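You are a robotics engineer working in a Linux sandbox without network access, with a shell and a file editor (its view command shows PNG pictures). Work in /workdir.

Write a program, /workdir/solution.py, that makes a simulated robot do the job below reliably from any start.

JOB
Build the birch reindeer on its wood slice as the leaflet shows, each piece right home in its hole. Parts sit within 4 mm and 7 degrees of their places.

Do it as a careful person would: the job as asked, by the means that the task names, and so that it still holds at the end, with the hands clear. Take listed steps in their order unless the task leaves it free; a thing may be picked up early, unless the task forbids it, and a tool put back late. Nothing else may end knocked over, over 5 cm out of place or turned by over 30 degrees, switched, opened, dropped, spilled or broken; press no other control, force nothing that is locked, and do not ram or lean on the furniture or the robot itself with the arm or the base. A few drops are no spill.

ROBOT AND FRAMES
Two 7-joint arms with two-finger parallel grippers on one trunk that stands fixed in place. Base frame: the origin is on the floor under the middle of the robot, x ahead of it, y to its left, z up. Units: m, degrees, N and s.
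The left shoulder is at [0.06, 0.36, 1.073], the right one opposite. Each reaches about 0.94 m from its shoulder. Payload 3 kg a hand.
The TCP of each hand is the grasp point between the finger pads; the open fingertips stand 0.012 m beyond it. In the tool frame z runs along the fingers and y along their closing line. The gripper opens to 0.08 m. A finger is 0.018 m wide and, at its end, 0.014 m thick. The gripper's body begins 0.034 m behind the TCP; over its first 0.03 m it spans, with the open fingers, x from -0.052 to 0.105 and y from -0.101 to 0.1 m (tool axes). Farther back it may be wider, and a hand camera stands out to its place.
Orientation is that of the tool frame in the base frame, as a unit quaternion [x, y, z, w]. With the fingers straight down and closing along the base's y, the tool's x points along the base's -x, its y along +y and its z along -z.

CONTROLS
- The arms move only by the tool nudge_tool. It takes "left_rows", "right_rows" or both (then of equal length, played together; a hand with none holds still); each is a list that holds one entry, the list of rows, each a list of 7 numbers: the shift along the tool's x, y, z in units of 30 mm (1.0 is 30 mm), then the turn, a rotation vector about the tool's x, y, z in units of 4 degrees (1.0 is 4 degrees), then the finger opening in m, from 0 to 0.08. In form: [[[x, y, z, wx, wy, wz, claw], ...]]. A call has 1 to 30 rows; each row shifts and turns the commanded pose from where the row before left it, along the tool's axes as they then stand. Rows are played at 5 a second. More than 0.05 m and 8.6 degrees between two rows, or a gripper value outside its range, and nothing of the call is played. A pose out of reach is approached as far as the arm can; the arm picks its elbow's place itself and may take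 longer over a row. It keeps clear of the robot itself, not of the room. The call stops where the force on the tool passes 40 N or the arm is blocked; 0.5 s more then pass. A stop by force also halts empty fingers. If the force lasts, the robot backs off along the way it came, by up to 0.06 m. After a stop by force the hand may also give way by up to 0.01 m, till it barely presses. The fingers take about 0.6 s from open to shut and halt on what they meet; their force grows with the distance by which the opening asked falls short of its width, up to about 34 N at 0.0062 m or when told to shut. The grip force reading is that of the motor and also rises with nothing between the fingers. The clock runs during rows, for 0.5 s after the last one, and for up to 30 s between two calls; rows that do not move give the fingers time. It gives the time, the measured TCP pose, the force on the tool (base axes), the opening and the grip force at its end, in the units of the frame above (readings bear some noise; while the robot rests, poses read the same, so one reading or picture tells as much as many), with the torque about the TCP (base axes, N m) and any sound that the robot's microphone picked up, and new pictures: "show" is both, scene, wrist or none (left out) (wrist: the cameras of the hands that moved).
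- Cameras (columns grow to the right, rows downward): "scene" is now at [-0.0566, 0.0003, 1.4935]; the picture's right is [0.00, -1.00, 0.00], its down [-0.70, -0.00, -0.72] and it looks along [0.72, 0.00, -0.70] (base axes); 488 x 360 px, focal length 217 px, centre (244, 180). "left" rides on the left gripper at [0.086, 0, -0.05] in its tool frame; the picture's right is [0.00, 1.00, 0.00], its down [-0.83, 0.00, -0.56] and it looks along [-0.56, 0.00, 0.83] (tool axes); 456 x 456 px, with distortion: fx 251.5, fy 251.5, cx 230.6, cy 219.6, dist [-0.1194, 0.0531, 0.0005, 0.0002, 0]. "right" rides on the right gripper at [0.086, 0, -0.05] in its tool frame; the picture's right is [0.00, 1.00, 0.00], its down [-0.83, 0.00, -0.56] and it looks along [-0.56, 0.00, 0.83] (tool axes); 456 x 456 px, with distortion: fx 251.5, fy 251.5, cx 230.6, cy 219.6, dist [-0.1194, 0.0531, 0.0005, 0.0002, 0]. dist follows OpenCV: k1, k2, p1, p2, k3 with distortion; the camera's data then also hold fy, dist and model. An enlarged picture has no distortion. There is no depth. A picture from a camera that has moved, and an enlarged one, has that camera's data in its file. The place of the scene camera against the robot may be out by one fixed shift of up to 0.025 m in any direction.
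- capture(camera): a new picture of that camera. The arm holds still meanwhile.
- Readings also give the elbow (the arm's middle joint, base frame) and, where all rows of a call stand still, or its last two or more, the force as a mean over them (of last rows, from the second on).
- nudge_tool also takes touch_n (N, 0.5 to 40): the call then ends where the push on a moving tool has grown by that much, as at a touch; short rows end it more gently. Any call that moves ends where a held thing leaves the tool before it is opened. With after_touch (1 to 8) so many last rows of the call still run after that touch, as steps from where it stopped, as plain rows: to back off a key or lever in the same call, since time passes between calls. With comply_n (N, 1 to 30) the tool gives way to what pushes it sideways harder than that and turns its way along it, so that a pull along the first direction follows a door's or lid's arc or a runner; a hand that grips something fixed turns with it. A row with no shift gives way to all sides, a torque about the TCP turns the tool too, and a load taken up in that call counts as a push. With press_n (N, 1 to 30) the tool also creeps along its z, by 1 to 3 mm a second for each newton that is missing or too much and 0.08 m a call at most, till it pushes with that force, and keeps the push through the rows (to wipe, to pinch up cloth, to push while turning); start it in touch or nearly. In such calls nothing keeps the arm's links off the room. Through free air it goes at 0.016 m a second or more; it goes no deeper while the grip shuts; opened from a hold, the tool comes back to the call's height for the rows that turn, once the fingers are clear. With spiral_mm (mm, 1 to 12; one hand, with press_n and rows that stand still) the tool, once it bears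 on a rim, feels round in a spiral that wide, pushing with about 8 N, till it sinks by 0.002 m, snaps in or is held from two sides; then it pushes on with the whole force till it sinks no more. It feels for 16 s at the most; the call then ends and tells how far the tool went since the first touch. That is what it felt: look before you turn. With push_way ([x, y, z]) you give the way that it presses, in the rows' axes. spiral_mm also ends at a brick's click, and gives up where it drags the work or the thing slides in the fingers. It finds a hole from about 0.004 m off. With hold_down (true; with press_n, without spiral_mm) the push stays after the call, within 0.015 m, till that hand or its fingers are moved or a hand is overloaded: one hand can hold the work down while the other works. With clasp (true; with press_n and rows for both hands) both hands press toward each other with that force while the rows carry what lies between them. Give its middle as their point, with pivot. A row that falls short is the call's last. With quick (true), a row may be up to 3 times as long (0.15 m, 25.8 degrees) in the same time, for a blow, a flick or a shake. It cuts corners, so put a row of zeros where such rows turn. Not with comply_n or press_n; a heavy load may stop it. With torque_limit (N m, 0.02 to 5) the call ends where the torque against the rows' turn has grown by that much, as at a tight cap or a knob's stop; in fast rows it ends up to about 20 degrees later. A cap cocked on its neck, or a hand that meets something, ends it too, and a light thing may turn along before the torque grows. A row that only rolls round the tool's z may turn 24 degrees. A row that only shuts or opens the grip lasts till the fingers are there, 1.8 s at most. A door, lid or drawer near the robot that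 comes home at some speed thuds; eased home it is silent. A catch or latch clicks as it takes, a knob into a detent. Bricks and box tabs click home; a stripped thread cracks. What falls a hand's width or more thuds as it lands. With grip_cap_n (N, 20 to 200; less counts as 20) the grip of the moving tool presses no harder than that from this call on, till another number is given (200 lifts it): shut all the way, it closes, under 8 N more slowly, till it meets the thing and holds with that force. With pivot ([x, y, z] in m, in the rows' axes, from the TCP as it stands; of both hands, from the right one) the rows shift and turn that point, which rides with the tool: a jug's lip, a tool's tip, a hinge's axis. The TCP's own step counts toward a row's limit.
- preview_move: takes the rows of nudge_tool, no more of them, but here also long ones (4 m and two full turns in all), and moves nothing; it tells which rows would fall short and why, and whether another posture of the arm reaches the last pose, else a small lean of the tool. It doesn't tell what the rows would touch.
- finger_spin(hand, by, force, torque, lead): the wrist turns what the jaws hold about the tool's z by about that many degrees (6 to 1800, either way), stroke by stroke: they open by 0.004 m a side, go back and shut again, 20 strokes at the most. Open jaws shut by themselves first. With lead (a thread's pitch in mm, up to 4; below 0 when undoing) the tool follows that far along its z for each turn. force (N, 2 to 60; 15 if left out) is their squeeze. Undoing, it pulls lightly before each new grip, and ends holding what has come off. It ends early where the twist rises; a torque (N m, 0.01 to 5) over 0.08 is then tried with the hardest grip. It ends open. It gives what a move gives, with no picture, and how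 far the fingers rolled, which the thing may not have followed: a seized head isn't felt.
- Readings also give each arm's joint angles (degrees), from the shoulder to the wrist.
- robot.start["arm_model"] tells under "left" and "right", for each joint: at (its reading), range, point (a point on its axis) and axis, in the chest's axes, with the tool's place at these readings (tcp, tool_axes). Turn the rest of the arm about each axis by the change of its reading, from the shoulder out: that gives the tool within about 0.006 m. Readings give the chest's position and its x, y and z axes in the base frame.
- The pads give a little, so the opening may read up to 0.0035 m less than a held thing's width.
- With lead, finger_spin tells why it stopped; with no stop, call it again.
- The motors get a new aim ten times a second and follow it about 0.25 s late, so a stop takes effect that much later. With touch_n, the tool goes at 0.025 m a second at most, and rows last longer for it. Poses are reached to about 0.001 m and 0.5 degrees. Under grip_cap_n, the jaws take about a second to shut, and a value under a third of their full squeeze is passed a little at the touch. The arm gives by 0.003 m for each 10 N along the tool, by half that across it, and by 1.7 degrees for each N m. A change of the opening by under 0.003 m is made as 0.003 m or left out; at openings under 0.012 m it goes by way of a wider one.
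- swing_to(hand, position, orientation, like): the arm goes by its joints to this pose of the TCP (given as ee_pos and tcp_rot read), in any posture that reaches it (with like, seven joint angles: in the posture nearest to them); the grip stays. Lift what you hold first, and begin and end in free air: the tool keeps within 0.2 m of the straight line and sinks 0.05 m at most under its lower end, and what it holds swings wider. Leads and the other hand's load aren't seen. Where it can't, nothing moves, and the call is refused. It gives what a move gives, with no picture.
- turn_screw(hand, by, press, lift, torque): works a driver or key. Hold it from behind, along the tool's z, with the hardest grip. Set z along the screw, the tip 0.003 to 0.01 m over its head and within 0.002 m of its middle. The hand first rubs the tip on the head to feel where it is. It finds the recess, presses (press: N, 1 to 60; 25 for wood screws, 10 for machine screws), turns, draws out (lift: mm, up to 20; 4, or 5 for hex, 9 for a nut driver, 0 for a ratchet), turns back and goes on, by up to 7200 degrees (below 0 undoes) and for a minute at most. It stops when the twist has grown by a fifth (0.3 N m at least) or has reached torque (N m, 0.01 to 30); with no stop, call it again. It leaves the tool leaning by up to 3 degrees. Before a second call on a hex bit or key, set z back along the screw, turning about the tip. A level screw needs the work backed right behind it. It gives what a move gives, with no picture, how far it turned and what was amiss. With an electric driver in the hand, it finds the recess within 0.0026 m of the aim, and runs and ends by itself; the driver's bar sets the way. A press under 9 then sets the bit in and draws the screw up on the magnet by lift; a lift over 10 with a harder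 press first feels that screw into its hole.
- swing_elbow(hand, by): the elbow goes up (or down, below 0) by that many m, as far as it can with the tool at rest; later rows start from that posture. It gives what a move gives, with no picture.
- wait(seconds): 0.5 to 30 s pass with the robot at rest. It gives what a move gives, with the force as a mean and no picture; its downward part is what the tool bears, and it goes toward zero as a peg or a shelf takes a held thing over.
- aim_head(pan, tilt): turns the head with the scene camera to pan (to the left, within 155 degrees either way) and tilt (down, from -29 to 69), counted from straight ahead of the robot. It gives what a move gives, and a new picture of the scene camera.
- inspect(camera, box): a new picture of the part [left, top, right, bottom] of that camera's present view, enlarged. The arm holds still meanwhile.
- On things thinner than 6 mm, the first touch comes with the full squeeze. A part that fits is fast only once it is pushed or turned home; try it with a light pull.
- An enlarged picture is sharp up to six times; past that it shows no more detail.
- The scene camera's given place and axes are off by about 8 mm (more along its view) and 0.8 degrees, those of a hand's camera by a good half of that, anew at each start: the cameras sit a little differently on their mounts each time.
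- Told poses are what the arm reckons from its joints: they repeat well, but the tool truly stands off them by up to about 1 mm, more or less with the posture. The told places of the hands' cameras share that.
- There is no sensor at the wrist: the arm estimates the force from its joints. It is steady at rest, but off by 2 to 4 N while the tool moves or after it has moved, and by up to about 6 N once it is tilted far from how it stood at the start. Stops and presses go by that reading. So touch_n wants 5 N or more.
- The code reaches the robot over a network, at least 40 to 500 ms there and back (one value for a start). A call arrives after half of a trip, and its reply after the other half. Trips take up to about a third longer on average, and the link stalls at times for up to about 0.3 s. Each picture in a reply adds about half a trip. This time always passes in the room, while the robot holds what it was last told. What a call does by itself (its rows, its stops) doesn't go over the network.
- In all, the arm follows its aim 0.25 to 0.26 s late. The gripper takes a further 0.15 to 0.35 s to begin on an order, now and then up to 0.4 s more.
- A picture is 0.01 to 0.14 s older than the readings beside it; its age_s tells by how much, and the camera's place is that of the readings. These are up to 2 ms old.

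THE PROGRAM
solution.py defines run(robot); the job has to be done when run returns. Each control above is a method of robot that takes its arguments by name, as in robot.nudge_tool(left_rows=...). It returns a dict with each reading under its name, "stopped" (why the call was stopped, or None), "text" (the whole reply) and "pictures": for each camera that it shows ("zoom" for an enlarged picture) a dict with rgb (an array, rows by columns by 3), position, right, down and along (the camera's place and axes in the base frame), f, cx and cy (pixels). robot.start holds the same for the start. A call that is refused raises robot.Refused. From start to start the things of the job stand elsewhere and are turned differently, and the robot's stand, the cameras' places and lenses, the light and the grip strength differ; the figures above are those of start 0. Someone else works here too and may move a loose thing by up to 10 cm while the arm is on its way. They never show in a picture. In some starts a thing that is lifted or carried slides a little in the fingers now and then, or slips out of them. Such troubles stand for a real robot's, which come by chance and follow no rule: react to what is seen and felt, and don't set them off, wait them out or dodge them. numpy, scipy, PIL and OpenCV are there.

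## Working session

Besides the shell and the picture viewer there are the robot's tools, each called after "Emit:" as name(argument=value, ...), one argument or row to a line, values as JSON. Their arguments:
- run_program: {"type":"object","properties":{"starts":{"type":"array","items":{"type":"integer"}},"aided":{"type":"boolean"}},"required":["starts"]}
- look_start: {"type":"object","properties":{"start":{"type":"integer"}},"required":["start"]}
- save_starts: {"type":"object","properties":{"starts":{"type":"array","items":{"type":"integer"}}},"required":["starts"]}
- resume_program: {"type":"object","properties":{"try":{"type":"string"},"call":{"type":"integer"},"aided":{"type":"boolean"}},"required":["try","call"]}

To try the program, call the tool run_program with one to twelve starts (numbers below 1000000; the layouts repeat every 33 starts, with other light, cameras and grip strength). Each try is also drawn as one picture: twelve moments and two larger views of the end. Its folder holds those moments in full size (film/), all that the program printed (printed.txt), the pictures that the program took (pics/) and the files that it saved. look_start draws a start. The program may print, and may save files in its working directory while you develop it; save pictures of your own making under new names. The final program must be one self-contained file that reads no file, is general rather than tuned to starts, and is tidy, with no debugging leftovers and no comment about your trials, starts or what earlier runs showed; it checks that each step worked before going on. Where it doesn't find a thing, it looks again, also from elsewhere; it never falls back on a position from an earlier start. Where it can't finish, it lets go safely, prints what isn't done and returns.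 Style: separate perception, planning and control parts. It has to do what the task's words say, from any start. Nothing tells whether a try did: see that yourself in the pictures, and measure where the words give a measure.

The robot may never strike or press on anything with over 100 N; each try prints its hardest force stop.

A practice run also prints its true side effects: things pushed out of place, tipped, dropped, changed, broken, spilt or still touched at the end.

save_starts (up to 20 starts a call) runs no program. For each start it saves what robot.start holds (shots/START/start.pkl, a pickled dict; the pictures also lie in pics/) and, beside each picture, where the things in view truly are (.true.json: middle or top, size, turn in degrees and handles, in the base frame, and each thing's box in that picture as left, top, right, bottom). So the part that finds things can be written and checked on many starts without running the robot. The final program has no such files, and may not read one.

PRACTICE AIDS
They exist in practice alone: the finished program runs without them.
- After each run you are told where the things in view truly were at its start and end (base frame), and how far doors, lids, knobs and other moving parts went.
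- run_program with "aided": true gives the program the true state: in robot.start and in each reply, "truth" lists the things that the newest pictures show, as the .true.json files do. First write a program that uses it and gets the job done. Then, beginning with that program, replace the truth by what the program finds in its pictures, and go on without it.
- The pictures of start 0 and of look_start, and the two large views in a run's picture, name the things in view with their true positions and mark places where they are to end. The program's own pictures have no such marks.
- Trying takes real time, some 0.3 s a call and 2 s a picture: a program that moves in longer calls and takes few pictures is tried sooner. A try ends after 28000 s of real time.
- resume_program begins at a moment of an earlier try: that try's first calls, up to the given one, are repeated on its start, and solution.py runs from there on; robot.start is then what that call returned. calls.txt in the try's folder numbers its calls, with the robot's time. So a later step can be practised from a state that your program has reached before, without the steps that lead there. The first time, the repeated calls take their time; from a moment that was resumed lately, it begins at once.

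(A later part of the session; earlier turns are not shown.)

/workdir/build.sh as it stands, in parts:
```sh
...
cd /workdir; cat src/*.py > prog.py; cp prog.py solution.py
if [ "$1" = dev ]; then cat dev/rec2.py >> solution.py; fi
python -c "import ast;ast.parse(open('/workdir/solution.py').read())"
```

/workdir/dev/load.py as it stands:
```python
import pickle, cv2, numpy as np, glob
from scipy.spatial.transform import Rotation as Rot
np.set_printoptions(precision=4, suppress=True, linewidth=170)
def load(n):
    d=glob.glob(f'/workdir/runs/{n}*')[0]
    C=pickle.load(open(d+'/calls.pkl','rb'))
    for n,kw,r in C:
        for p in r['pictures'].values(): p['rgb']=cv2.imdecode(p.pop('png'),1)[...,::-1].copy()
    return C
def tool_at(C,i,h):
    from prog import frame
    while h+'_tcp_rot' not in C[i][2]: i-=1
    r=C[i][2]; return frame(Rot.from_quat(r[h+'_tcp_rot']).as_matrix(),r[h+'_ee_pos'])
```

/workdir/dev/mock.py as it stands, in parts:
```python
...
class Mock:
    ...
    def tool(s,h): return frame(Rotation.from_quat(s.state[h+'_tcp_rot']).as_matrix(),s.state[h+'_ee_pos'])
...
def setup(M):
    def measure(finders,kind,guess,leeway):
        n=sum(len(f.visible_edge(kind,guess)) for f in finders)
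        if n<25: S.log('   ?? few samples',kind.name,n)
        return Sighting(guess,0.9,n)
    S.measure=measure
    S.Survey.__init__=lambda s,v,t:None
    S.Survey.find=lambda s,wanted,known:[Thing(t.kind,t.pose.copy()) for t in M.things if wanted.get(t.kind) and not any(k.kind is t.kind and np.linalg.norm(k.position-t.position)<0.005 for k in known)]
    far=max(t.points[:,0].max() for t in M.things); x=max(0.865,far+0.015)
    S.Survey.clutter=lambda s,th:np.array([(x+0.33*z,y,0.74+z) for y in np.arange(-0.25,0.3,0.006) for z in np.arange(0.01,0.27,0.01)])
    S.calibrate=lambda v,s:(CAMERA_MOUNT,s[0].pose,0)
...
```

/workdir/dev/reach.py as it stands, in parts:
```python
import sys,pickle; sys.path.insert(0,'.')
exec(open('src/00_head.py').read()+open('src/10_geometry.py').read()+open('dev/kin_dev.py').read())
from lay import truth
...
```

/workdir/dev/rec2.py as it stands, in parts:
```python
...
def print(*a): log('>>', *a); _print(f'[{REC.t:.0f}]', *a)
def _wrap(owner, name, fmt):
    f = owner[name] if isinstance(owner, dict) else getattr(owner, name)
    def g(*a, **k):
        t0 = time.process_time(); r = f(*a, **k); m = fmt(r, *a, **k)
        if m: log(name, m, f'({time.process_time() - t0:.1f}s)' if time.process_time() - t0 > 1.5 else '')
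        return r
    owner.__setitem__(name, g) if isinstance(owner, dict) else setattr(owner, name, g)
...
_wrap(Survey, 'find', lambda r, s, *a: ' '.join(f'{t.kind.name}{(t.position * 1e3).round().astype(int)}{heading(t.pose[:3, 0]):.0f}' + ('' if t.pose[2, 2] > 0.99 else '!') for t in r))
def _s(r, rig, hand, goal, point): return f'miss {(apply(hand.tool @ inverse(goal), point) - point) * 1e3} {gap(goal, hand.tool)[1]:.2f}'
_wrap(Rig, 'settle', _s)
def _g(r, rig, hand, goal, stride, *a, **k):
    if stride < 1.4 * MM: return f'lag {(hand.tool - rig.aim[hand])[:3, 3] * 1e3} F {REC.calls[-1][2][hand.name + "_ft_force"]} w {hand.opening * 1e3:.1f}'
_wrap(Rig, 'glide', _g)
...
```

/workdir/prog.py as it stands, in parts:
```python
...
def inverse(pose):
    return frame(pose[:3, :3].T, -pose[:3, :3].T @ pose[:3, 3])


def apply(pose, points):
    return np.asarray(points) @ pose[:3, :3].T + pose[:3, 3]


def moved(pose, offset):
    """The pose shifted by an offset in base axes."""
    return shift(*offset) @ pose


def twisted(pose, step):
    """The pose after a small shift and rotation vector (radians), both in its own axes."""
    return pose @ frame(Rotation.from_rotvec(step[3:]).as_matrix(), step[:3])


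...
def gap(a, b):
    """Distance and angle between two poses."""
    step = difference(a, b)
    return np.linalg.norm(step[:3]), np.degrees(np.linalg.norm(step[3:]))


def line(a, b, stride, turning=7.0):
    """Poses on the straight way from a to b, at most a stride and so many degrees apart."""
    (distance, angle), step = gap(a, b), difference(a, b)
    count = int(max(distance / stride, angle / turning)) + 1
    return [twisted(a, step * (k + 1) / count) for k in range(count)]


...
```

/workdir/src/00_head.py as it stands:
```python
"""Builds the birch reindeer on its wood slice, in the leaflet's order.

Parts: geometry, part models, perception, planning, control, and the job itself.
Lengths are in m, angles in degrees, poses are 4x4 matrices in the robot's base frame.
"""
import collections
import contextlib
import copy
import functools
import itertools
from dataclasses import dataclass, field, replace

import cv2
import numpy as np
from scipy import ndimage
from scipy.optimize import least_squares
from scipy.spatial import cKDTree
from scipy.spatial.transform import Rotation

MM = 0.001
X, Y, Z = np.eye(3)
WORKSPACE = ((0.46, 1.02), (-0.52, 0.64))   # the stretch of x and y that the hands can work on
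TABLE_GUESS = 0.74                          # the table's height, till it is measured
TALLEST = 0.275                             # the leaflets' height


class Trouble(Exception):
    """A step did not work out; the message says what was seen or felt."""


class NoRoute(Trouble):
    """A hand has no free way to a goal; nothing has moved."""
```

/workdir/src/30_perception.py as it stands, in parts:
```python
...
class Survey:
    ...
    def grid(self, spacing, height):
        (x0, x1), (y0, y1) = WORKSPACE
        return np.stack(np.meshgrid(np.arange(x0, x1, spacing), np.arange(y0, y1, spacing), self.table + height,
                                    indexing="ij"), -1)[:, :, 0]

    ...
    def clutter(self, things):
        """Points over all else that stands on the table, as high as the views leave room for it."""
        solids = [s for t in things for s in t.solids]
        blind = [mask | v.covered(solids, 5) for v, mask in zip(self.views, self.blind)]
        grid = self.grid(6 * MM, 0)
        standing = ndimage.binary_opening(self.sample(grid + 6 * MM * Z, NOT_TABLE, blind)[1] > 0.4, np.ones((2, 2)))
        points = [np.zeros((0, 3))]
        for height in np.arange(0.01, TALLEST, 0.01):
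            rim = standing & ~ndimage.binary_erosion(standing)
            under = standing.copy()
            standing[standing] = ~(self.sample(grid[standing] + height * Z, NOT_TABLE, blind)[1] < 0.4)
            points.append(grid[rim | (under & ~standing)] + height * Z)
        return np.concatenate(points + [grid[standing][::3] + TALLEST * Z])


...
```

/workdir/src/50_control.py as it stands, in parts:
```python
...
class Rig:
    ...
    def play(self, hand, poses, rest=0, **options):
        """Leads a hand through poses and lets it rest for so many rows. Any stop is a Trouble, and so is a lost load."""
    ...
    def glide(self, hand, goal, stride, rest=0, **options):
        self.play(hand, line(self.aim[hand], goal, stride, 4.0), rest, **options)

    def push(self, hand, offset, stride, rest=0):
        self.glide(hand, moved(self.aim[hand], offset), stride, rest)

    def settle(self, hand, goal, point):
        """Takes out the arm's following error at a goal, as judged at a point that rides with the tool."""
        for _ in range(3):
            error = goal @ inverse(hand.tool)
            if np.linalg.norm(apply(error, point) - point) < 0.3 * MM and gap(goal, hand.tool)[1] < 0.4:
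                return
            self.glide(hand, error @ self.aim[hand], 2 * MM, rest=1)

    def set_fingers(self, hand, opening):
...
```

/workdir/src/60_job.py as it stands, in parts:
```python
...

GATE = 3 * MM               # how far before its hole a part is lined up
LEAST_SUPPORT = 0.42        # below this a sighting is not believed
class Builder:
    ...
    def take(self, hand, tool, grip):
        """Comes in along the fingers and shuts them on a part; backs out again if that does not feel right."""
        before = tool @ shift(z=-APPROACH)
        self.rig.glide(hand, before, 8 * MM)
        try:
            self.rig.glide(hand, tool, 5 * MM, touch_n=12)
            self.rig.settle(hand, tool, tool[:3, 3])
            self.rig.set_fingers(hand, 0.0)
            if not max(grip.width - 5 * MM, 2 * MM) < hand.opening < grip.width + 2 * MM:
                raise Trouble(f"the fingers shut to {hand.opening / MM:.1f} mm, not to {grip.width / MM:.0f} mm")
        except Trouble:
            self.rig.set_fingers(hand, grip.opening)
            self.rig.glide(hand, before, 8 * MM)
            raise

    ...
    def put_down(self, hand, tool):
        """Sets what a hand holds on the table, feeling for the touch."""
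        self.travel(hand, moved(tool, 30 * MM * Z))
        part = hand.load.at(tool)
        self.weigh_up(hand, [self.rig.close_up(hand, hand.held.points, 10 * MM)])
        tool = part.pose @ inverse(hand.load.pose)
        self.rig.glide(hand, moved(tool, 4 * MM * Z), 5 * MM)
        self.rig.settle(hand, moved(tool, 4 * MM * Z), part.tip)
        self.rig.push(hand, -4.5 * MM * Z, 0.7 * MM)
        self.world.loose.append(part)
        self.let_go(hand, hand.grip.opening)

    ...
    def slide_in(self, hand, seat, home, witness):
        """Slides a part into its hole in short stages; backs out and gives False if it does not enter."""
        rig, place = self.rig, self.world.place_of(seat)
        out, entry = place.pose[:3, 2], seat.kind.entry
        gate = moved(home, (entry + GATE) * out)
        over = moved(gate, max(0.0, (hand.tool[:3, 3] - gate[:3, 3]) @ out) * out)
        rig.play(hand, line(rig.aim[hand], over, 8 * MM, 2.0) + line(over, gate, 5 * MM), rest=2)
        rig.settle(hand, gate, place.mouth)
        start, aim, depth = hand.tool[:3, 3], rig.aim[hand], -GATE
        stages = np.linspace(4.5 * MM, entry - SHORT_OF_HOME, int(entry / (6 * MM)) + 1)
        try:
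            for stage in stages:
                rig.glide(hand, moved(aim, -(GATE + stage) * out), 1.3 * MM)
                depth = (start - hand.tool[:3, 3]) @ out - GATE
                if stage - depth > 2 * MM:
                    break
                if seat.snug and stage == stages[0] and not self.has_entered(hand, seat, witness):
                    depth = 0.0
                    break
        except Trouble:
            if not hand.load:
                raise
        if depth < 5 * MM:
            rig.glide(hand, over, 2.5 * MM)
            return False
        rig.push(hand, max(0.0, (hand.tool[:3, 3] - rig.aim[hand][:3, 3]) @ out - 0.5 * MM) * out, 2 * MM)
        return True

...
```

```bash
cd /workdir && cat > dev/track.py <<'EOF'
import sys; sys.path.insert(0,'dev'); sys.path.insert(0,'.')
from load import *
from prog import *
np.set_printoptions(precision=2,suppress=True,linewidth=200,formatter={'float':lambda v:f'{v:6.2f}'})
C=load(sys.argv[1]); t0,t1=map(float,sys.argv[2:4]); aim={h:tool_at(C,0,h) for h in('left','right')}
for i,(n,kw,r) in enumerate(C):
    if n!='nudge_tool': continue
    h='left' if 'left_rows' in kw else 'right'; a=aim[h]; rows=kw[h+'_rows'][0]
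    for w in rows: aim[h]=twisted(aim[h],np.r_[np.array(w[:3])*.03,np.radians(np.array(w[3:6])*4)])
    T=tool_at(C,i,h)
    if t0<=r['t']<=t1: print(i,f"{r['t']:.1f}",h[0],len(rows),'step',(aim[h]-a)[:3,3]*1e3,'err',(T-aim[h])[:3,3]*1e3,np.degrees(Rot.from_matrix(T[:3,:3]@aim[h][:3,:3].T).as_rotvec()),'pos',T[:3,3]*1e3%100,'F',np.array(r[h+'_ft_force']),r['stopped'] or '')
    if r['stopped'] or 'out of reach' in r['text']: aim[h]=T
EOF
python dev/track.py 017 262 312; python dev/track.py 017 520 552
```

```text
86 267.4 l 22 step [109.95 345.95  -5.98] err [ -0.92   0.20  -0.28] [  0.15   0.06   0.08] pos [  0.70  26.00  79.20] F [  0.10  -0.10   0.60] 
88 269.2 l 1 step [  0.36  -1.11   0.54] err [ -1.18   0.00  -0.91] [ -0.12  -0.20   0.08] pos [  0.80  24.70  79.10] F [ -0.10   0.20   0.90] 
89 272.7 l 13 step [ -0.27   0.29 -60.00] err [ -0.71   0.22  -0.71] [  0.28  -0.12   0.08] pos [  1.00  25.20  19.30] F [  0.10   0.10   0.10] 
90 274.0 l 2 step [  0.71  -0.22   0.71] err [ -0.42   0.24  -0.52] [  0.05  -0.27   0.15] pos [  2.00  25.00  20.20] F [ -0.30  -0.20  -0.20] 
91 275.3 l 2 step [ -0.29  -0.02  -0.19] err [ -0.03   0.26  -0.33] [ -0.21   0.09   0.23] pos [  2.10  25.00  20.20] F [ -0.50   0.10   0.30] 
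92 276.6 l 2 step [ -0.39  -0.02  -0.19] err [ -1.03   0.38  -0.04] [  0.07  -0.03   0.31] pos [  0.70  25.10  20.30] F [ -0.40   0.20  -1.20] 
93 278.1 l 1 step [  0.00   0.00   0.00] err [ -1.03   0.18  -0.14] [  0.07  -0.03  -0.05] pos [  0.70  24.90  20.20] F [ -0.30   0.20  -1.00] 
94 280.2 l 6 step [  0.00  -0.00  30.00] err [ -0.63   0.08  -0.44] [  0.07  -0.03  -0.05] pos [  1.10  24.80  49.90] F [ -0.40   0.50  -1.90] 
95 287.4 l 30 step [-147.09 -363.69   4.77] err [ -0.64   0.07  -0.52] [  0.09   0.23  -0.02] pos [ 54.00  61.10  54.60] F [  0.00   0.70  -0.70] 
96 288.5 l 1 step [  0.00   0.00   0.00] err [ -0.64   0.07  -0.52] [  0.09   0.23  -0.02] pos [ 54.00  61.10  54.60] F [  0.00   0.70  -0.70] 
97 293.2 r 14 step [ 77.05 236.92 -191.18] err [ -0.95  -0.66   0.01] [ -0.06   0.06  -0.01] pos [ 96.10  68.30  68.30] F [ -0.10   0.40   0.50] 
100 297.7 l 9 step [ 14.46  22.27 -14.30] err [ -0.71  -0.00  -0.71] [  0.01   0.08  -0.21] pos [ 68.40  83.30  40.10] F [ -0.20  -0.20  -0.40] 
101 299.1 l 2 step [  0.71   0.00   0.71] err [ -0.41  -0.00  -0.13] [ -0.01   0.05   0.17] pos [ 69.40  83.30  41.40] F [ -1.00  -0.90   0.30] 
102 300.4 l 2 step [ -0.29  -0.00  -0.59] err [ -0.22  -0.00  -0.84] [  0.01   0.13  -0.04] pos [ 69.30  83.30  40.10] F [ -0.10  -1.50   0.10] 
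103 301.7 l 2 step [ -0.20   0.00   0.71] err [ -0.92   0.10  -0.46] [ -0.01   0.09  -0.25] pos [ 68.40  83.40  41.20] F [ -0.80  -1.40  -1.40] 
104 303.8 l 6 step [ -0.06   0.04  -7.50] err [ -0.67  -0.34  -0.46] [ -0.01   0.09  -0.25] pos [ 68.60  83.00  33.70] F [  0.60  -0.50   0.60] 
105 305.5 l 4 step [ -0.03   0.02  -4.25] err [ -0.53  -0.56  -0.21] [  0.02   0.20  -0.25] pos [ 68.70  82.80  29.70] F [ -0.20  -0.60   0.10] 
106 307.2 l 4 step [ -0.03   0.02  -4.25] err [ -0.60  -0.68   0.04] [  0.02   0.20  -0.25] pos [ 68.60  82.70  25.70] F [  0.20   0.80  -0.20] 
107 308.3 l 1 step [  0.00   0.00   0.00] err [ -0.50  -0.68  -0.06] [  0.02   0.20  -0.25] pos [ 68.70  82.70  25.60] F [  0.10   0.90  -0.10] 
108 309.6 l 1 step [  0.00   0.00   0.00] err [ -0.50  -0.68  -0.06] [  0.02   0.20   0.33] pos [ 68.70  82.70  25.60] F [  0.60   1.10  -0.10] 
204 520.4 l 1 step [  0.00   0.00   0.00] err [ -0.47  -0.52   0.43] [  0.21   0.08  -0.15] pos [  6.60   3.50  89.40] F [ -1.30   0.30  -0.60] 
205 522.5 l 6 step [  0.00  -0.00  30.00] err [ -0.87  -0.32  -0.07] [  0.26   0.18  -0.15] pos [  6.20   3.70  18.90] F [  0.10   0.20   0.50] 
206 528.3 l 23 step [-27.11 -223.20 114.67] err [ -0.66  -0.92   0.06] [  0.08  -0.02   0.25] pos [ 79.30  79.90  33.70] F [ -1.10   0.00  -0.90] 
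207 533.4 r 16 step [216.23 292.60 -109.55] err [ -1.93   0.07  -0.63] [  0.09  -0.21  -0.13] pos [ 34.30  24.70  49.30] F [  0.10   1.30   1.30] 
210 537.4 l 7 step [  0.65  -0.94 -15.23] err [ -0.31  -0.58  -0.31] [  0.34   0.15  -0.16] pos [ 80.30  79.30  18.10] F [  0.00  -0.80   0.20] 
211 538.7 l 2 step [  0.31   0.58   0.31] err [ -0.63  -1.07  -0.42] [  0.20   0.25   0.26] pos [ 80.30  79.40  18.30] F [ -0.60  -0.80  -0.40] 
212 540.0 l 2 step [  0.32   0.48   0.11] err [ -0.95  -1.54  -0.43] [  0.02  -0.06  -0.05] pos [ 80.30  79.40  18.40] F [  0.10   0.30  -1.50] 
213 541.3 l 2 step [  0.31   0.49   0.01] err [ -0.56  -1.33  -0.84] [  0.36   0.09  -0.21] pos [ 81.00  80.10  18.00] F [ -0.40  -0.60  -0.50] 
214 543.4 l 6 step [ -0.05  -0.02  -7.50] err [ -0.71  -1.31  -0.54] [  0.36   0.09  -0.21] pos [ 80.80  80.10  10.80] F [  0.20  -0.80  -0.60] 
215 545.1 l 4 step [ -0.03  -0.01  -4.17] err [ -0.29  -1.40   0.33] [  0.36   0.09  -0.21] pos [ 81.20  80.00   7.50] F [ -0.20  -0.10  -0.10] 
216 546.8 l 4 step [ -0.03  -0.01  -4.17] err [ -0.16  -1.39  -0.60] [  0.36   0.09  -0.21] pos [ 81.30  80.00   2.40] F [ -0.90  -0.60   0.30] 
217 548.5 l 4 step [ -0.03  -0.01  -4.17] err [ -0.13  -1.28   0.26] [  0.36   0.09  -0.21] pos [ 81.30  80.10  99.10] F [ -0.10  -0.50   0.30] 
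218 549.6 l 1 step [  0.00   0.00   0.00] err [ -0.13  -1.28   0.26] [  0.36   0.09  -0.21] pos [ 81.30  80.10  99.10] F [ -0.20  -0.50   0.20] 
219 551.0 l 1 step [  0.00   0.00   0.00] err [ -0.13  -1.28   0.26] [  0.36   0.09   0.20] pos [ 81.30  80.10  99.10] F [  0.30  -0.40  -0.30] 
```

```bash
cd /workdir && python - <<'EOF'
def sub(p,a,b):
    s=open(p).read(); assert s.count(a)==1,(p,a,s.count(a)); open(p,'w').write(s.replace(a,b))
sub('src/50_control.py','''    def settle(self, hand, goal, point):
        """Takes out the arm's following error at a goal, as judged at a point that rides with the tool."""
        for _ in range(3):
            error = goal @ inverse(hand.tool)
            if np.linalg.norm(apply(error, point) - point) < 0.3 * MM and gap(goal, hand.tool)[1] < 0.4:
                return
            self.glide(hand, error @ self.aim[hand], 2 * MM, rest=1)
''','''    def home_in(self, hand, goal, point, way, halts, **options):
        """Comes to a goal along a way, with halts at these distances before it. At each it takes out what
        friction in the joints leaves of an error, as judged at a point that rides with the tool."""
        bias, lever = np.zeros(3), apply(inverse(goal), point)
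        for halt in (*halts, 0.0):
            target = moved(goal, -halt * way)
            self.glide(hand, moved(target, bias), 5 * MM, **options)
            bias += 0.75 * (apply(target, lever) - apply(hand.tool, lever))
''')
sub('src/60_job.py','''            self.rig.glide(hand, tool, 5 * MM, touch_n=12)
            self.rig.settle(hand, tool, tool[:3, 3])
''','''            self.rig.home_in(hand, tool, tool[:3, 3], tool[:3, 2], (8 * MM, 3 * MM), touch_n=12)
''')
sub('src/60_job.py','''        self.rig.glide(hand, moved(tool, 4 * MM * Z), 5 * MM)
        self.rig.settle(hand, moved(tool, 4 * MM * Z), part.tip)
        self.rig.push(hand, -4.5 * MM * Z, 0.7 * MM)
''','''        self.rig.home_in(hand, moved(tool, 3 * MM * Z), part.tip, -Z, (3 * MM,))
        self.rig.push(hand, -3.5 * MM * Z, 0.7 * MM)
''')
sub('src/60_job.py','''        over = moved(gate, max(0.0, (hand.tool[:3, 3] - gate[:3, 3]) @ out) * out)
        rig.play(hand, line(rig.aim[hand], over, 8 * MM, 2.0) + line(over, gate, 5 * MM), rest=2)
        rig.settle(hand, gate, place.mouth)
        start, aim, depth = hand.tool[:3, 3], rig.aim[hand], -GATE
''','''        over = moved(gate, max(8 * MM, (hand.tool[:3, 3] - gate[:3, 3]) @ out) * out)
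        rig.play(hand, line(rig.aim[hand], over, 8 * MM, 2.0))
        rig.home_in(hand, gate, place.mouth, -out, np.array((7, 4.5, 3, 1.5) if seat.snug else (5, 2)) * MM)
        aim, depth = rig.aim[hand], -GATE
''')
sub('src/60_job.py','''                depth = (start - hand.tool[:3, 3]) @ out - GATE
''','''                depth = entry - (hand.tool[:3, 3] - home[:3, 3]) @ out
''')
sub('src/60_job.py','GATE = 3 * MM  ','GATE = 2 * MM  ')
sub('src/30_perception.py','''        """Points over all else that stands on the table, as high as the views leave room for it."""''',
'''        """Points over all else that stands on the table, as high as the views leave room for it.
        What stands at the back are the leaflets, and they lean away."""''')
sub('src/30_perception.py','''        points = [np.zeros((0, 3))]
''','''        depth = np.cumsum(standing & (grid[..., 0] > 0.78), 0) * 6 * MM
        ceiling = np.where(grid[..., 0] > 0.85, 20 * MM + depth / np.tan(np.radians(LEAFLET_LEAN)), TALLEST)
        points = [np.zeros((0, 3))]
''')
sub('src/30_perception.py','''            standing[standing] = ~(self''','''            standing &= height < ceiling
            standing[standing] = ~(self''')
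sub('src/00_head.py','''TALLEST = 0.275                             # the leaflets' height
''','''TALLEST = 0.275                             # the leaflets' height
LEAFLET_LEAN = 27                           # how far from upright they stand, at the least
''')
sub('dev/rec2.py','''def _s(r, rig, hand, goal, point): return f'miss {(apply(hand.tool @ inverse(goal), point) - point) * 1e3} {gap(goal, hand.tool)[1]:.2f}'
_wrap(Rig, 'settle', _s)''','''GOAL = [None, None]
def _s(r, rig, hand, goal, point, *a, **k): GOAL[:] = goal, point; return f'miss {(apply(hand.tool @ inverse(goal), point) - point) * 1e3} {gap(goal, hand.tool)[1]:.2f}'
_wrap(Rig, 'home_in', _s)''')
sub('dev/rec2.py',"""f'lag {(hand.tool - rig.aim[hand])[:3, 3] * 1e3} F""","""f'at {((apply(hand.tool @ inverse(GOAL[0]), GOAL[1]) - GOAL[1]) * 1e3).round(1)} lag {((hand.tool - rig.aim[hand])[:3, 3] * 1e3).round(1)} F""")
sub('dev/mock.py','x+0.33*z','x+0.52*max(0,z-0.02)')
EOF
./build.sh dev
```

```text
(no output)
```

Emit:
run_program(
  starts=[53,65],
)

```text
start 53: the program ran to its end; ended at 1394 s after 489 calls; force stops 0; side effects: none; picture: runs/018_start53/film.png
truly, at the start (base frame, m): small birch slice middle [0.682, 0.023, 0.752], turned -93.0 degrees; thin birch leg middle [0.759, 0.395, 0.788], turned -106.0 degrees; thin birch leg middle [0.817, 0.378, 0.788], turned -106.0 degrees; thin birch leg middle [0.744, 0.342, 0.788], turned -106.0 degrees; thin birch leg middle [0.802, 0.325, 0.788], turned -106.0 degrees; reindeer body middle [0.599, -0.196, 0.761], turned -75.0 degrees; thick birch neck middle [0.706, 0.204, 0.77], turned -16.0 degrees; red collar ring middle [0.738, 0.155, 0.747], turned 172.0 degrees; reindeer head middle [0.655, 0.171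, 0.757], turned 83.0 degrees; brown antler middle [0.736, -0.239, 0.781], turned -8.0 degrees; brown antler middle [0.742, -0.194, 0.781], turned -8.0 degrees; red nose middle [0.823, -0.155, 0.758], turned 19.0 degrees; white pompom tail middle [0.807, 0.073, 0.76], turned 9.0 degrees; boxwood pick middle [0.618, 0.46, 0.773], turned -90.0 degrees; boxwood pick middle [0.696, 0.46, 0.773], turned -90.0 degrees; leg block middle [0.773, 0.334, 0.75], turned -106.0 degrees
truly, at the end (base frame, m): small birch slice middle [0.682, 0.024, 0.752], turned -94.0 degrees; thin birch leg middle [0.674, 0.067, 0.792], turned -125.0 degrees; thin birch leg middle [0.696, 0.065, 0.792], turned 131.0 degrees; thin birch leg middle [0.69, -0.019, 0.792], turned -140.0 degrees; thin birch leg middle [0.669, -0.017, 0.792], turned -91.0 degrees; reindeer body middle [0.682, 0.024, 0.844], turned 86.0 degrees; thick birch neck middle [0.679, -0.022, 0.878], turned -49.0 degrees; red collar ring middle [0.679, -0.021, 0.873], turned -164.0 degrees; reindeer head middle [0.678, -0.039, 0.909], turned 86.0 degrees; brown antler middle [0.736, -0.239, 0.781], turned -8.0 degrees; brown antler middle [0.742, -0.194, 0.781], turned -8.0 degrees; red nose middle [0.823, -0.155, 0.758], turned 19.0 degrees; white pompom tail middle [0.686, 0.078, 0.868], turned -145.0 degrees; boxwood pick middle [0.619, 0.463, 0.773], turned -87.0 degrees; brass candle cup middle [0.597, 0.535, 0.756], turned -90.0 degrees; brass candle cup middle [0.597, 0.605, 0.756], turned -90.0 degrees
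[249] The leg is in.
[306] The leg is in.
[364] The leg is in.
[420] The leg is in.
[483] The body is in.
[543] The neck is in.
[612] The tail is in.
[685] The collar is in.
[743] Setback: the head is not in its hole.
[841] The neck is no longer in its place.
[841] The tail is no longer in its place.
[841] The collar is no longer in its place.
[841] Setback: no way was found to bring the neck to its place.
[946] Setback: no way was found to bring the neck to its place.
[1084] Setback: the left hand did not arrive: stopped in row 11 (left hand): the force on the tool changed by as much as was asked; the commanded pose now lies on the row's line, as far along as the tool got.
[1158] Setback: no way was found to bring the neck to its place.
[1266] Setback: no way was found to bring the neck to its place.
[1363] Setback: no way was found to bring the neck to its place.
[1394] Not done: neck, tail, collar, head, antler, antler, nose
real 947s cpu 248s calls 490 pics 142

start 65: the program ran to its end; ended at 1804 s after 782 calls; force stops 0; side effects: none; picture: runs/018_start65/film.png
truly, at the start (base frame, m): small birch slice middle [0.737, -0.029, 0.752], turned -87.0 degrees; thin birch leg middle [0.656, 0.339, 0.788], turned -106.0 degrees; thin birch leg middle [0.714, 0.322, 0.788], turned -106.0 degrees; thin birch leg middle [0.641, 0.286, 0.788], turned -106.0 degrees; thin birch leg middle [0.699, 0.269, 0.788], turned -106.0 degrees; reindeer body middle [0.611, -0.234, 0.761], turned -101.0 degrees; thick birch neck middle [0.771, 0.273, 0.77], turned 14.0 degrees; red collar ring middle [0.585, 0.019, 0.747], turned 99.0 degrees; reindeer head middle [0.598, -0.064, 0.757], turned -137.0 degrees; brown antler middle [0.74, -0.292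, 0.781], turned 2.0 degrees; brown antler middle [0.738, -0.247, 0.781], turned 2.0 degrees; red nose middle [0.728, 0.104, 0.758], turned 107.0 degrees; white pompom tail middle [0.826, -0.204, 0.76], turned 53.0 degrees; boxwood pick middle [0.618, 0.41, 0.773], turned -90.0 degrees; boxwood pick middle [0.696, 0.41, 0.773], turned -90.0 degrees; leg block middle [0.67, 0.277, 0.75], turned -106.0 degrees
truly, at the end (base frame, m): small birch slice middle [0.736, -0.029, 0.752], turned -87.0 degrees; thin birch leg middle [0.723, 0.012, 0.792], turned -135.0 degrees; thin birch leg middle [0.745, 0.013, 0.792], turned -75.0 degrees; thin birch leg middle [0.749, -0.071, 0.792], turned 33.0 degrees; thin birch leg middle [0.727, -0.072, 0.792], turned 32.0 degrees; reindeer body middle [0.736, -0.029, 0.844], turned -88.0 degrees; thick birch neck middle [0.736, 0.016, 0.878], turned -102.0 degrees; red collar ring middle [0.736, 0.016, 0.873], turned 5.0 degrees; reindeer head middle [0.738, 0.034, 0.909], turned -87.0 degrees; brown antler middle [0.621, 0.028, 0.752], turned 45.0 degrees; brown antler middle [0.717, 0.027, 0.949], turned -178.0 degrees; red nose middle [0.728, 0.104, 0.758], turned 107.0 degrees; white pompom tail middle [0.739, -0.083, 0.868], turned 71.0 degrees; boxwood pick middle [0.618, 0.41, 0.773], turned -90.0 degrees; brass candle cup middle [0.597, 0.485, 0.756], turned -90.0 degrees; brass candle cup middle [0.597, 0.555, 0.756], turned -90.0 degrees
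[242] The leg is in.
[292] The leg is in.
[348] The leg is in.
[403] The leg is in.
[452] The body is in.
[475] Setback: the neck is no longer in the left hand.
[601] The neck is in.
[661] The tail is in.
[688] Setback: the collar is no longer in the left hand.
[825] The collar is in.
[880] The head is in.
[1074] Setback: the antler does not go into its hole.
[1234] Setback: the antler does not go into its hole.
[1279] Setback: the antler cannot be put in as it is held.
[1417] The antler is in.
[1417] Setback: no way was found to bring the antler to its place.
[1486] Setback: no way was found to bring the antler to its place.
[1565] Setback: no way was found to bring the antler to its place.
[1636] Setback: no way was found to bring the antler to its place.
[1717] Setback: no way was found to bring the antler to its place.
[1790] Setback: no way was found to bring the antler to its place.
[1803] Not done: antler, nose
real 1508s cpu 241s calls 783 pics 202
```

```bash
cd /workdir; awk '$1>543 && $1<850' runs/018_start53/log.txt | cut -c1-170; grep -n -B6 "did not arrive" runs/018_start53/log.txt | cut -c1-200
```

```text
 543.4 measure #54 neck SEATED x2 sup 0.76 n193 d [0.5 0.7 0.1] [ 0.3 -0.2 -0. ] 
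 543.4 check neck proud 0.1 twist -0.0 
 543.4 >> The neck is in.
 543.4 plan_fetch tail left 0.6 tilt 10 grip [0. 0. 6.]  
 557.9 measure #55 tail STANDING x1 sup 0.85 n78 d [ 0.7 -1.1  0.7] [-0.  0.  0.] 
 565.3 home_in miss [ 0.18  0.4  -0.16] 0.17 
 566.8 take width 20.4 
 568.9 plan_peek [ -1.86 -24.89  14.13] tilt 10 
 587.9 measure #56 body GUIDE x1 sup 0.92 n95 d [0.2 0.5 0.5] [0.1 0.  0.3] 
 587.9 measure #57 body ARMS x1 sup 0.86 n116 d [ 0.9 -0.3  0.3] [ 0.  -0.  -0.2] 
 587.9 measure #58 tail LOAD x2 sup 0.74 n124 d [ 0.4 -0.3 -0.9] [ 0.2  2.  -0.1] 
 587.9 line_up eye-tip [ 179. -200.  239.] arm err [-0.91  0.29 -0.27] load [0.5  0.08 5.17] 
 597.1 home_in miss [ 0.22  0.61 -0.11] 0.16 
 599.2 glide at [-0.5  0.3 -6.4] lag [-0.9 -0.6 -0.4] F [-1.2, -0.2, -0.1] w 20.4 
 599.2 measure #59 body GUIDE x1 sup 0.86 n69 d [-0.4  0.3  0.2] [ 0.1 -0.   0.4] 
 599.2 measure #60 body ARMS x1 sup 0.89 n80 d [ 0.8 -0.3 -0. ] [-0.1 -0.  -0.2] 
 599.2 measure #61 tail LOAD x2 sup 0.92 n84 d [ 0.1  0.1 -0.4] [ 0.3 -1.2 -0.1] 
 599.2 line_up eye-tip [ 179. -227.  260.] arm err [-0.97  0.31  0.07] load [ 0.66 -0.13  4.78] 
 599.2 has_entered True [-0.2  -0.22 -4.3 ] 
 602.9 glide at [ -0.5   0.4 -11.5] lag [-0.9 -0.5 -1.1] F [0.2, -0.2, 0.4] w 20.4 
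 604.6 glide at [ -0.4   0.3 -14.8] lag [-0.9 -0.6 -0.1] F [0.9, -0.2, 0.2] w 20.4 
 606.4 glide at [ -1.1   0.3 -20.3] lag [-1.6 -0.6 -1.3] F [-1.0, 1.3, -0.6] w 20.4 
 607.5 slide_in True 
 612.1 measure #62 tail SEATED x2 sup 0.90 n96 d [-0.4 -0.3  0. ] [-0. -0. -0.] 
 612.1 check tail proud 0.0 twist -0.0 
 612.1 >> The tail is in.
 612.1 plan_fetch collar left 0.0 tilt 0 grip [ 0.   0.  10.5]  
 629.4 measure #63 collar STANDING x1 sup 0.91 n96 d [ 0.2 -0.6  0.3] [ 0.3 -0.  -0. ] 
 636.8 home_in miss [-0.46  0.74  0.36] 0.20 
 638.3 take width 28.9 
 640.4 plan_peek [-0.06 -0.   14.  ] tilt 0 
 656.9 measure #64 body GUIDE x1 sup 0.88 n138 d [ 0.1 -0.1 -0.1] [-0.2 -0.2 -0.2] 
 656.9 measure #65 body ARMS x1 sup 0.80 n193 d [-0.4 -1.  -0.8] [ 0.1  0.1 -0.1] 
 656.9 measure #66 collar LOAD x2 sup 0.52 n159 d [ 0.7 -0.2 -1.1] [ 0.1 -1.4  0. ] 
 656.9 measure #67 collar SLID x2 sup 0.52 n160 d [ 0.7 -0.2 -1.1] [ 0.1 -1.4  0. ] 
 656.9 line_up eye-tip [  96. -237.   90.] arm err [0.29 1.2  0.84] load [ 0.16 -0.4   9.87] 
 664.0 home_in miss [-0.63  0.19  0.22] 0.27 
 666.1 glide at [-0.5  0.1 -7.2] lag [-1.9 -0.6 -0.9] F [-1.4, 0.6, -0.1] w 28.9 
 668.0 glide at [ -0.3   0.8 -11.6] lag [-1.7  0.1 -0.1] F [-0.6, -0.4, -1.1] w 28.9 
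 669.9 glide at [ -0.1   0.6 -17. ] lag [-1.5 -0.1 -0.2] F [0.0, -0.1, 0.0] w 28.9 
 671.8 glide at [ -0.3   0.8 -21.8] lag [-1.8  0.1  0.2] F [-1.4, 0.5, -1.1] w 28.9 
 673.7 glide at [ -0.1   0.7 -26.8] lag [-1.6  0.1  0.4] F [0.2, -0.5, 0.0] w 28.9 
 675.6 glide at [ -0.1   0.5 -32.2] lag [-1.7 -0.1  0.2] F [-0.1, -0.2, 0.3] w 28.9 
 677.5 glide at [ -0.4   0.6 -37.3] lag [-2.  -0.   0.3] F [0.1, -0.7, -1.3] w 28.9 
 679.4 glide at [ -0.2   0.6 -42. ] lag [-1.8 -0.   0.8] F [-0.3, -0.6, -1.4] w 28.9 
 680.5 slide_in True 
 684.9 measure #68 collar SEATED x2 sup 0.69 n153 d [-0.6 -0.9 -0.5] [1.8 0.6 0.1] 
 684.9 check collar proud -0.5 twist 0.0 
 684.9 >> The collar is in.
 684.9 plan_fetch head left 0.0 tilt 0 grip [0. 0. 5.]  
 700.6 measure #69 head STANDING x1 sup 0.97 n221 d [0.5 0.2 1.4] [ 0.  -0.1  0.8] 
 700.6 measure #70 head STANDING x1 sup 0.61 n241 d [0.5 0.2 1.3] [0.  0.  0.8] 
 708.3 home_in miss [-0.28  0.4  -0.02] 0.09 
 710.4 take width 38.4 
 712.5 plan_peek [ -1.67 -24.92  14.05] tilt 0 
 724.0 measure #71 body GUIDE x1 sup 0.82 n130 d [ 0.1  0.2 -0.1] [-0.3 -0.4 -0.4] 
 724.0 measure #72 body ARMS x1 sup 0.76 n105 d [-1.  -1.  -0.8] [ 0.  -0.1  0.4] 
 724.0 measure #73 head LOAD x2 sup 0.77 n405 d [ 0.1 -0.1 -0.5] [-0.1 -0.3 -0.2] 
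 724.0 line_up eye-tip [ -54. -253.   75.] arm err [0.63 1.11 0.9 ] load [-0.27  0.06  4.51] 
 731.7 home_in miss [-0.67 -0.24 -0.19] 0.33 
 733.9 glide at [-0.5 -0.  -6.9] lag [-2.3  0.5  1.2] F [-0.4, -0.5, -1.2] w 38.4 
 735.6 glide at [ -0.3  -0.  -11. ] lag [-2.2  0.6  1.4] F [-0.3, -0.9, -0.5] w 38.4 
 737.3 glide at [ -0.3  -0.  -15.4] lag [-2.2  0.6  1.2] F [0.0, -0.9, -0.6] w 38.4 
 738.4 slide_in True 
 743.0 measure #74 head SEATED x2 sup 0.27 n454 d [-0.3  1.1 -2.1] [-1.8  1.1 -1.5] 
 743.0 check head GONE 
 743.0 >> Setback: the head is not in its hole.
 807.1 find slice[682  24 763]87 
 807.1 plan_review [array([-0.23, -0.05,  0.25]), array([ 0.16, -0.17,  0.25])] (3.1s)
 817.1 measure #75 slice GUIDE x1 sup 0.48 n486 d [-2.3 -0.1 -0.5] [0.4 0.5 0.2] 
 817.1 measure #76 slice GUIDE x1 sup 0.48 n486 d [-2.3 -0.1 -0.5] [0.4 0.5 0.2] 
 817.1 measure #77 slice GUIDE x1 sup 0.48 n487 d [-2.4 -0.1 -0.6] [ 0.4  0.6 -8.7] 
 817.1 measure #78 slice GUIDE x1 sup 0.32 n451 d [-2.1 -0.8 -0.7] [  0.4   0.  -12.8] 
 817.1 measure #79 slice GUIDE x1 sup 0.19 n468 d [-0.3  0.6  0.3] [-0.2  0.1  0.8] 
 817.1 measure #80 slice GUIDE x1 sup 0.18 n461 d [-1.9  2.   0.3] [-0.   0.1 -0. ] 
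 817.1 measure #81 slice GUIDE x1 sup 0.16 n495 d [-0.2  0.7 -0.1] [-0.1 -0.1  0.4] 
 817.1 measure #82 slice GUIDE x1 sup 0.17 n488 d [-2.5 -0.8 -0.3] [ 0.1  0.1 -1.3] 
 817.1 measure #83 slice GUIDE x1 sup 0.14 n512 d [ 0.7  0.  -0.2] [ 0.1 -0.  -0. ] 
 817.1 measure #84 slice GUIDE x1 sup 0.17 n491 d [ 0.7  0.1 -0.1] [0.2 0.1 0. ] 
 817.1 measure #85 slice GUIDE x1 sup 0.15 n478 d [-2.5 -0.4 -0.1] [-0.2 -0.1 -1.8] 
 817.1 measure #86 slice GUIDE x1 sup 0.14 n461 d [ 0.8  0.1 -0.3] [ 0.1 -0.   0.4] 
 817.1 measure #87 slice GUIDE x1 sup 0.17 n448 d [-4.3 -2.1  0.2] [ 0.7  0.1 -0.5] 
 817.1 measure #88 slice GUIDE x1 sup 0.17 n446 d [-2.5 -0.7 -0.4] [-0.4 -0.1 -0. ] 
 817.1 measure #89 slice GUIDE x1 sup 0.20 n444 d [-2.4 -0.5 -0.8] [-0.5 -0.2  2.3] 
 817.1 measure #90 slice GUIDE x1 sup 0.19 n449 d [-2.4 -0.6 -0.4] [-0.6  0.1 -0.1] 
 817.1 measure #91 slice GUIDE x1 sup 0.16 n466 d [ 0.8 -0.6 -0.3] [-0.   0.1  0.6] 
 817.1 measure #92 slice GUIDE x1 sup 0.23 n495 d [-2.4 -0.7 -0.6] [0.1 0.  4.7] 
 817.1 measure #93 slice GUIDE x1 sup 0.21 n504 d [ 0.9  0.1 -0.2] [-0.1 -0.  -0. ] 
 817.1 measure #94 slice GUIDE x1 sup 0.24 n481 d [-3.6  3.2  0.2] [0.2 0.1 4.8] 
 817.1 measure #95 slice GUIDE x1 sup 0.34 n475 d [-2.6 -0.4 -0.1] [0.6 0.2 9.1] 
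 817.1 measure #96 slice GUIDE x1 sup 0.34 n475 d [-2.7 -0.4  0. ] [0.6 0.2 0.1] 
 817.1 measure #97 slice GUIDE x1 sup 0.34 n475 d [-2.6 -0.4 -0.1] [ 0.6  0.2 -8.8] 
 817.1 measure #98 slice GUIDE x1 sup 0.23 n455 d [-5.1  2.7  0. ] [-0.1 -0.1 -4.4] 
 817.1 measure #99 slice GUIDE x1 sup 0.22 n435 d [-2.7  0.2  0. ] [-0.4 -0.1  1.8] 
 817.1 measure #100 slice GUIDE x1 sup 0.20 n445 d [ 0.7 -0.2  0.2] [-0.2 -0.  -2.9] 
 817.1 measure #101 slice GUIDE x1 sup 0.15 n462 d [-2.8  0.1 -0. ] [-0.1 -0.  -1.5] 
 817.1 measure #102 slice GUIDE x1 sup 0.18 n479 d [-2.4 -0.9 -0.3] [-0.2 -0.1 -2.7] 
 817.1 measure #103 slice GUIDE x1 sup 0.17 n499 d [ 0.8  0.3 -0.3] [0.2 0.  0.4] 
 817.1 measure #104 slice GUIDE x1 sup 0.15 n483 d [0.7 0.2 0. ] [-0.1 -0.1 -0.3] 
 817.1 measure #105 slice GUIDE x1 sup 0.14 n461 d [-2.8  0.  -0.1] [-0.3 -0.1 -1.2] 
 817.1 measure #106 slice GUIDE x1 sup 0.19 n431 d [-2.5 -0.5 -0.4] [-0.1 -0.1  2.1] 
 817.1 measure #107 slice GUIDE x1 sup 0.20 n415 d [ 1.  -0.9 -0.3] [ 0.   0.2 -1.5] 
 817.1 measure #108 slice GUIDE x1 sup 0.16 n443 d [-2.6 -0.8 -0.3] [-0.4  0.2 -0.5] 
 817.1 measure #109 slice GUIDE x1 sup 0.18 n437 d [-2.5 -0.5 -0.7] [-0.4 -0.1 -1.6] 
 817.1 measure #110 slice GUIDE x1 sup 0.17 n456 d [-2.7  0.2 -0.1] [ 0.1 -0.2  4.4] 
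 817.1 measure #111 slice GUIDE x1 sup 0.19 n481 d [-2.6 -0.4 -0.3] [-0.3  0.1  6.7] 
 817.1 measure #112 slice GUIDE x1 sup 0.18 n494 d [ 0.9 -0.6 -0. ] [-0.4  0.   0.8] 
 817.1 measure #113 slice GUIDE x1 sup 0.20 n508 d [-2.4 -0.5 -0.2] [-0.2  0.  -1.1] 
 817.1 measure #114 slice GUIDE x1 sup 0.21 n499 d [ 6.  -3.6 -0.3] [-0.1  0.1  6.3] 
 817.1 measure #115 slice GUIDE x1 sup 0.47 n486 d [-2.3 -0.1 -0.5] [0.4 0.5 9.1] 
 841.2 measure #116 slice GUIDE x1 sup 0.62 n504 d [ 1.   0.6 -0.2] [ 0.1 -0.3 -0.2] 
 841.2 measure #117 leg SEATED x2 sup 0.74 n55 d [-0.  -0.1 -0. ] [0.4 0.4 0. ] 
 841.2 check leg proud 0.2 twist 0.0 
 841.2 measure #118 leg SEATED x2 sup 0.54 n52 d [-0.2  0.4  0. ] [-0.3  1.  -0. ] 
 841.2 check leg proud 0.3 twist -0.0 
 841.2 measure #119 leg SEATED x2 sup 0.70 n54 d [0.4 0.  0. ] [ 0.4 -0.2  0. ] 
 841.2 check leg proud 0.6 twist 0.0 
 841.2 measure #120 leg SEATED x2 sup 0.69 n61 d [ 0.5 -0.7 -0. ] [-0.2  1.  -0.1] 
 841.2 check leg proud 0.0 twist -0.0 
 841.2 measure #121 body SEATED x2 sup 0.89 n224 d [-0.1  0.  -0.1] [-0.  -0.1  0. ] 
 841.2 check body proud -0.1 twist 0.3 
 841.2 measure #122 neck SEATED x2 sup 0.12 n140 d [ 0.9 -0.6 -4.5] [0.  0.3 0. ] 
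 841.2 check neck GONE 
 841.2 >> The neck is no longer in its place.
 841.2 >> The tail is no longer in its place.
 841.2 >> The collar is no longer in its place.
 841.2 find nose[ 822 -154  766]0 leg block[773 334 759]73 antler[ 724 -191  760]-11 antler[ 719 -236  760]-10 antler block[ 727 -168  759]172 tail[703 460 769]0 neck[701
 841.2 plan_fetch neck NONE (7.1s)
 841.2 >> Setback: no way was found to bring the neck to its place.
307-1051.5 measure #136 body SEATED x2 sup 0.54 n372 d [-0.   0.   0.1] [-0.3  0.  -0.1] 
308-1051.5 check body proud -0.0 twist 0.2 
309-1051.5 find nose[ 821 -153  766]0 leg block[772 334 759]73 antler[ 724 -191  760]-10 antler[ 717 -236  760]-8 antler block[ 727 -168  759]172 tail[843 466 769]0 neck[618 461 769]0 head[776 464 772
310-1051.5 plan_fetch neck left 4.0 tilt 15 grip [ 0.  0. 25.]  
311-1075.7 measure #137 neck STANDING x1 sup 0.47 n127 d [0.6 0.2 0. ] [0.  0.1 0. ] 
312-1081.5    !! 403 ["stopped in row 11 (left hand): the force on the tool changed by as much as was asked; the commanded pose now lies on the row's line, as far along as the tool got"]
313:1083.5 >> Setback: the left hand did not arrive: stopped in row 11 (left hand): the force on the tool changed by as much as was asked; the commanded pose now lies on the row's line, as far along a
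```

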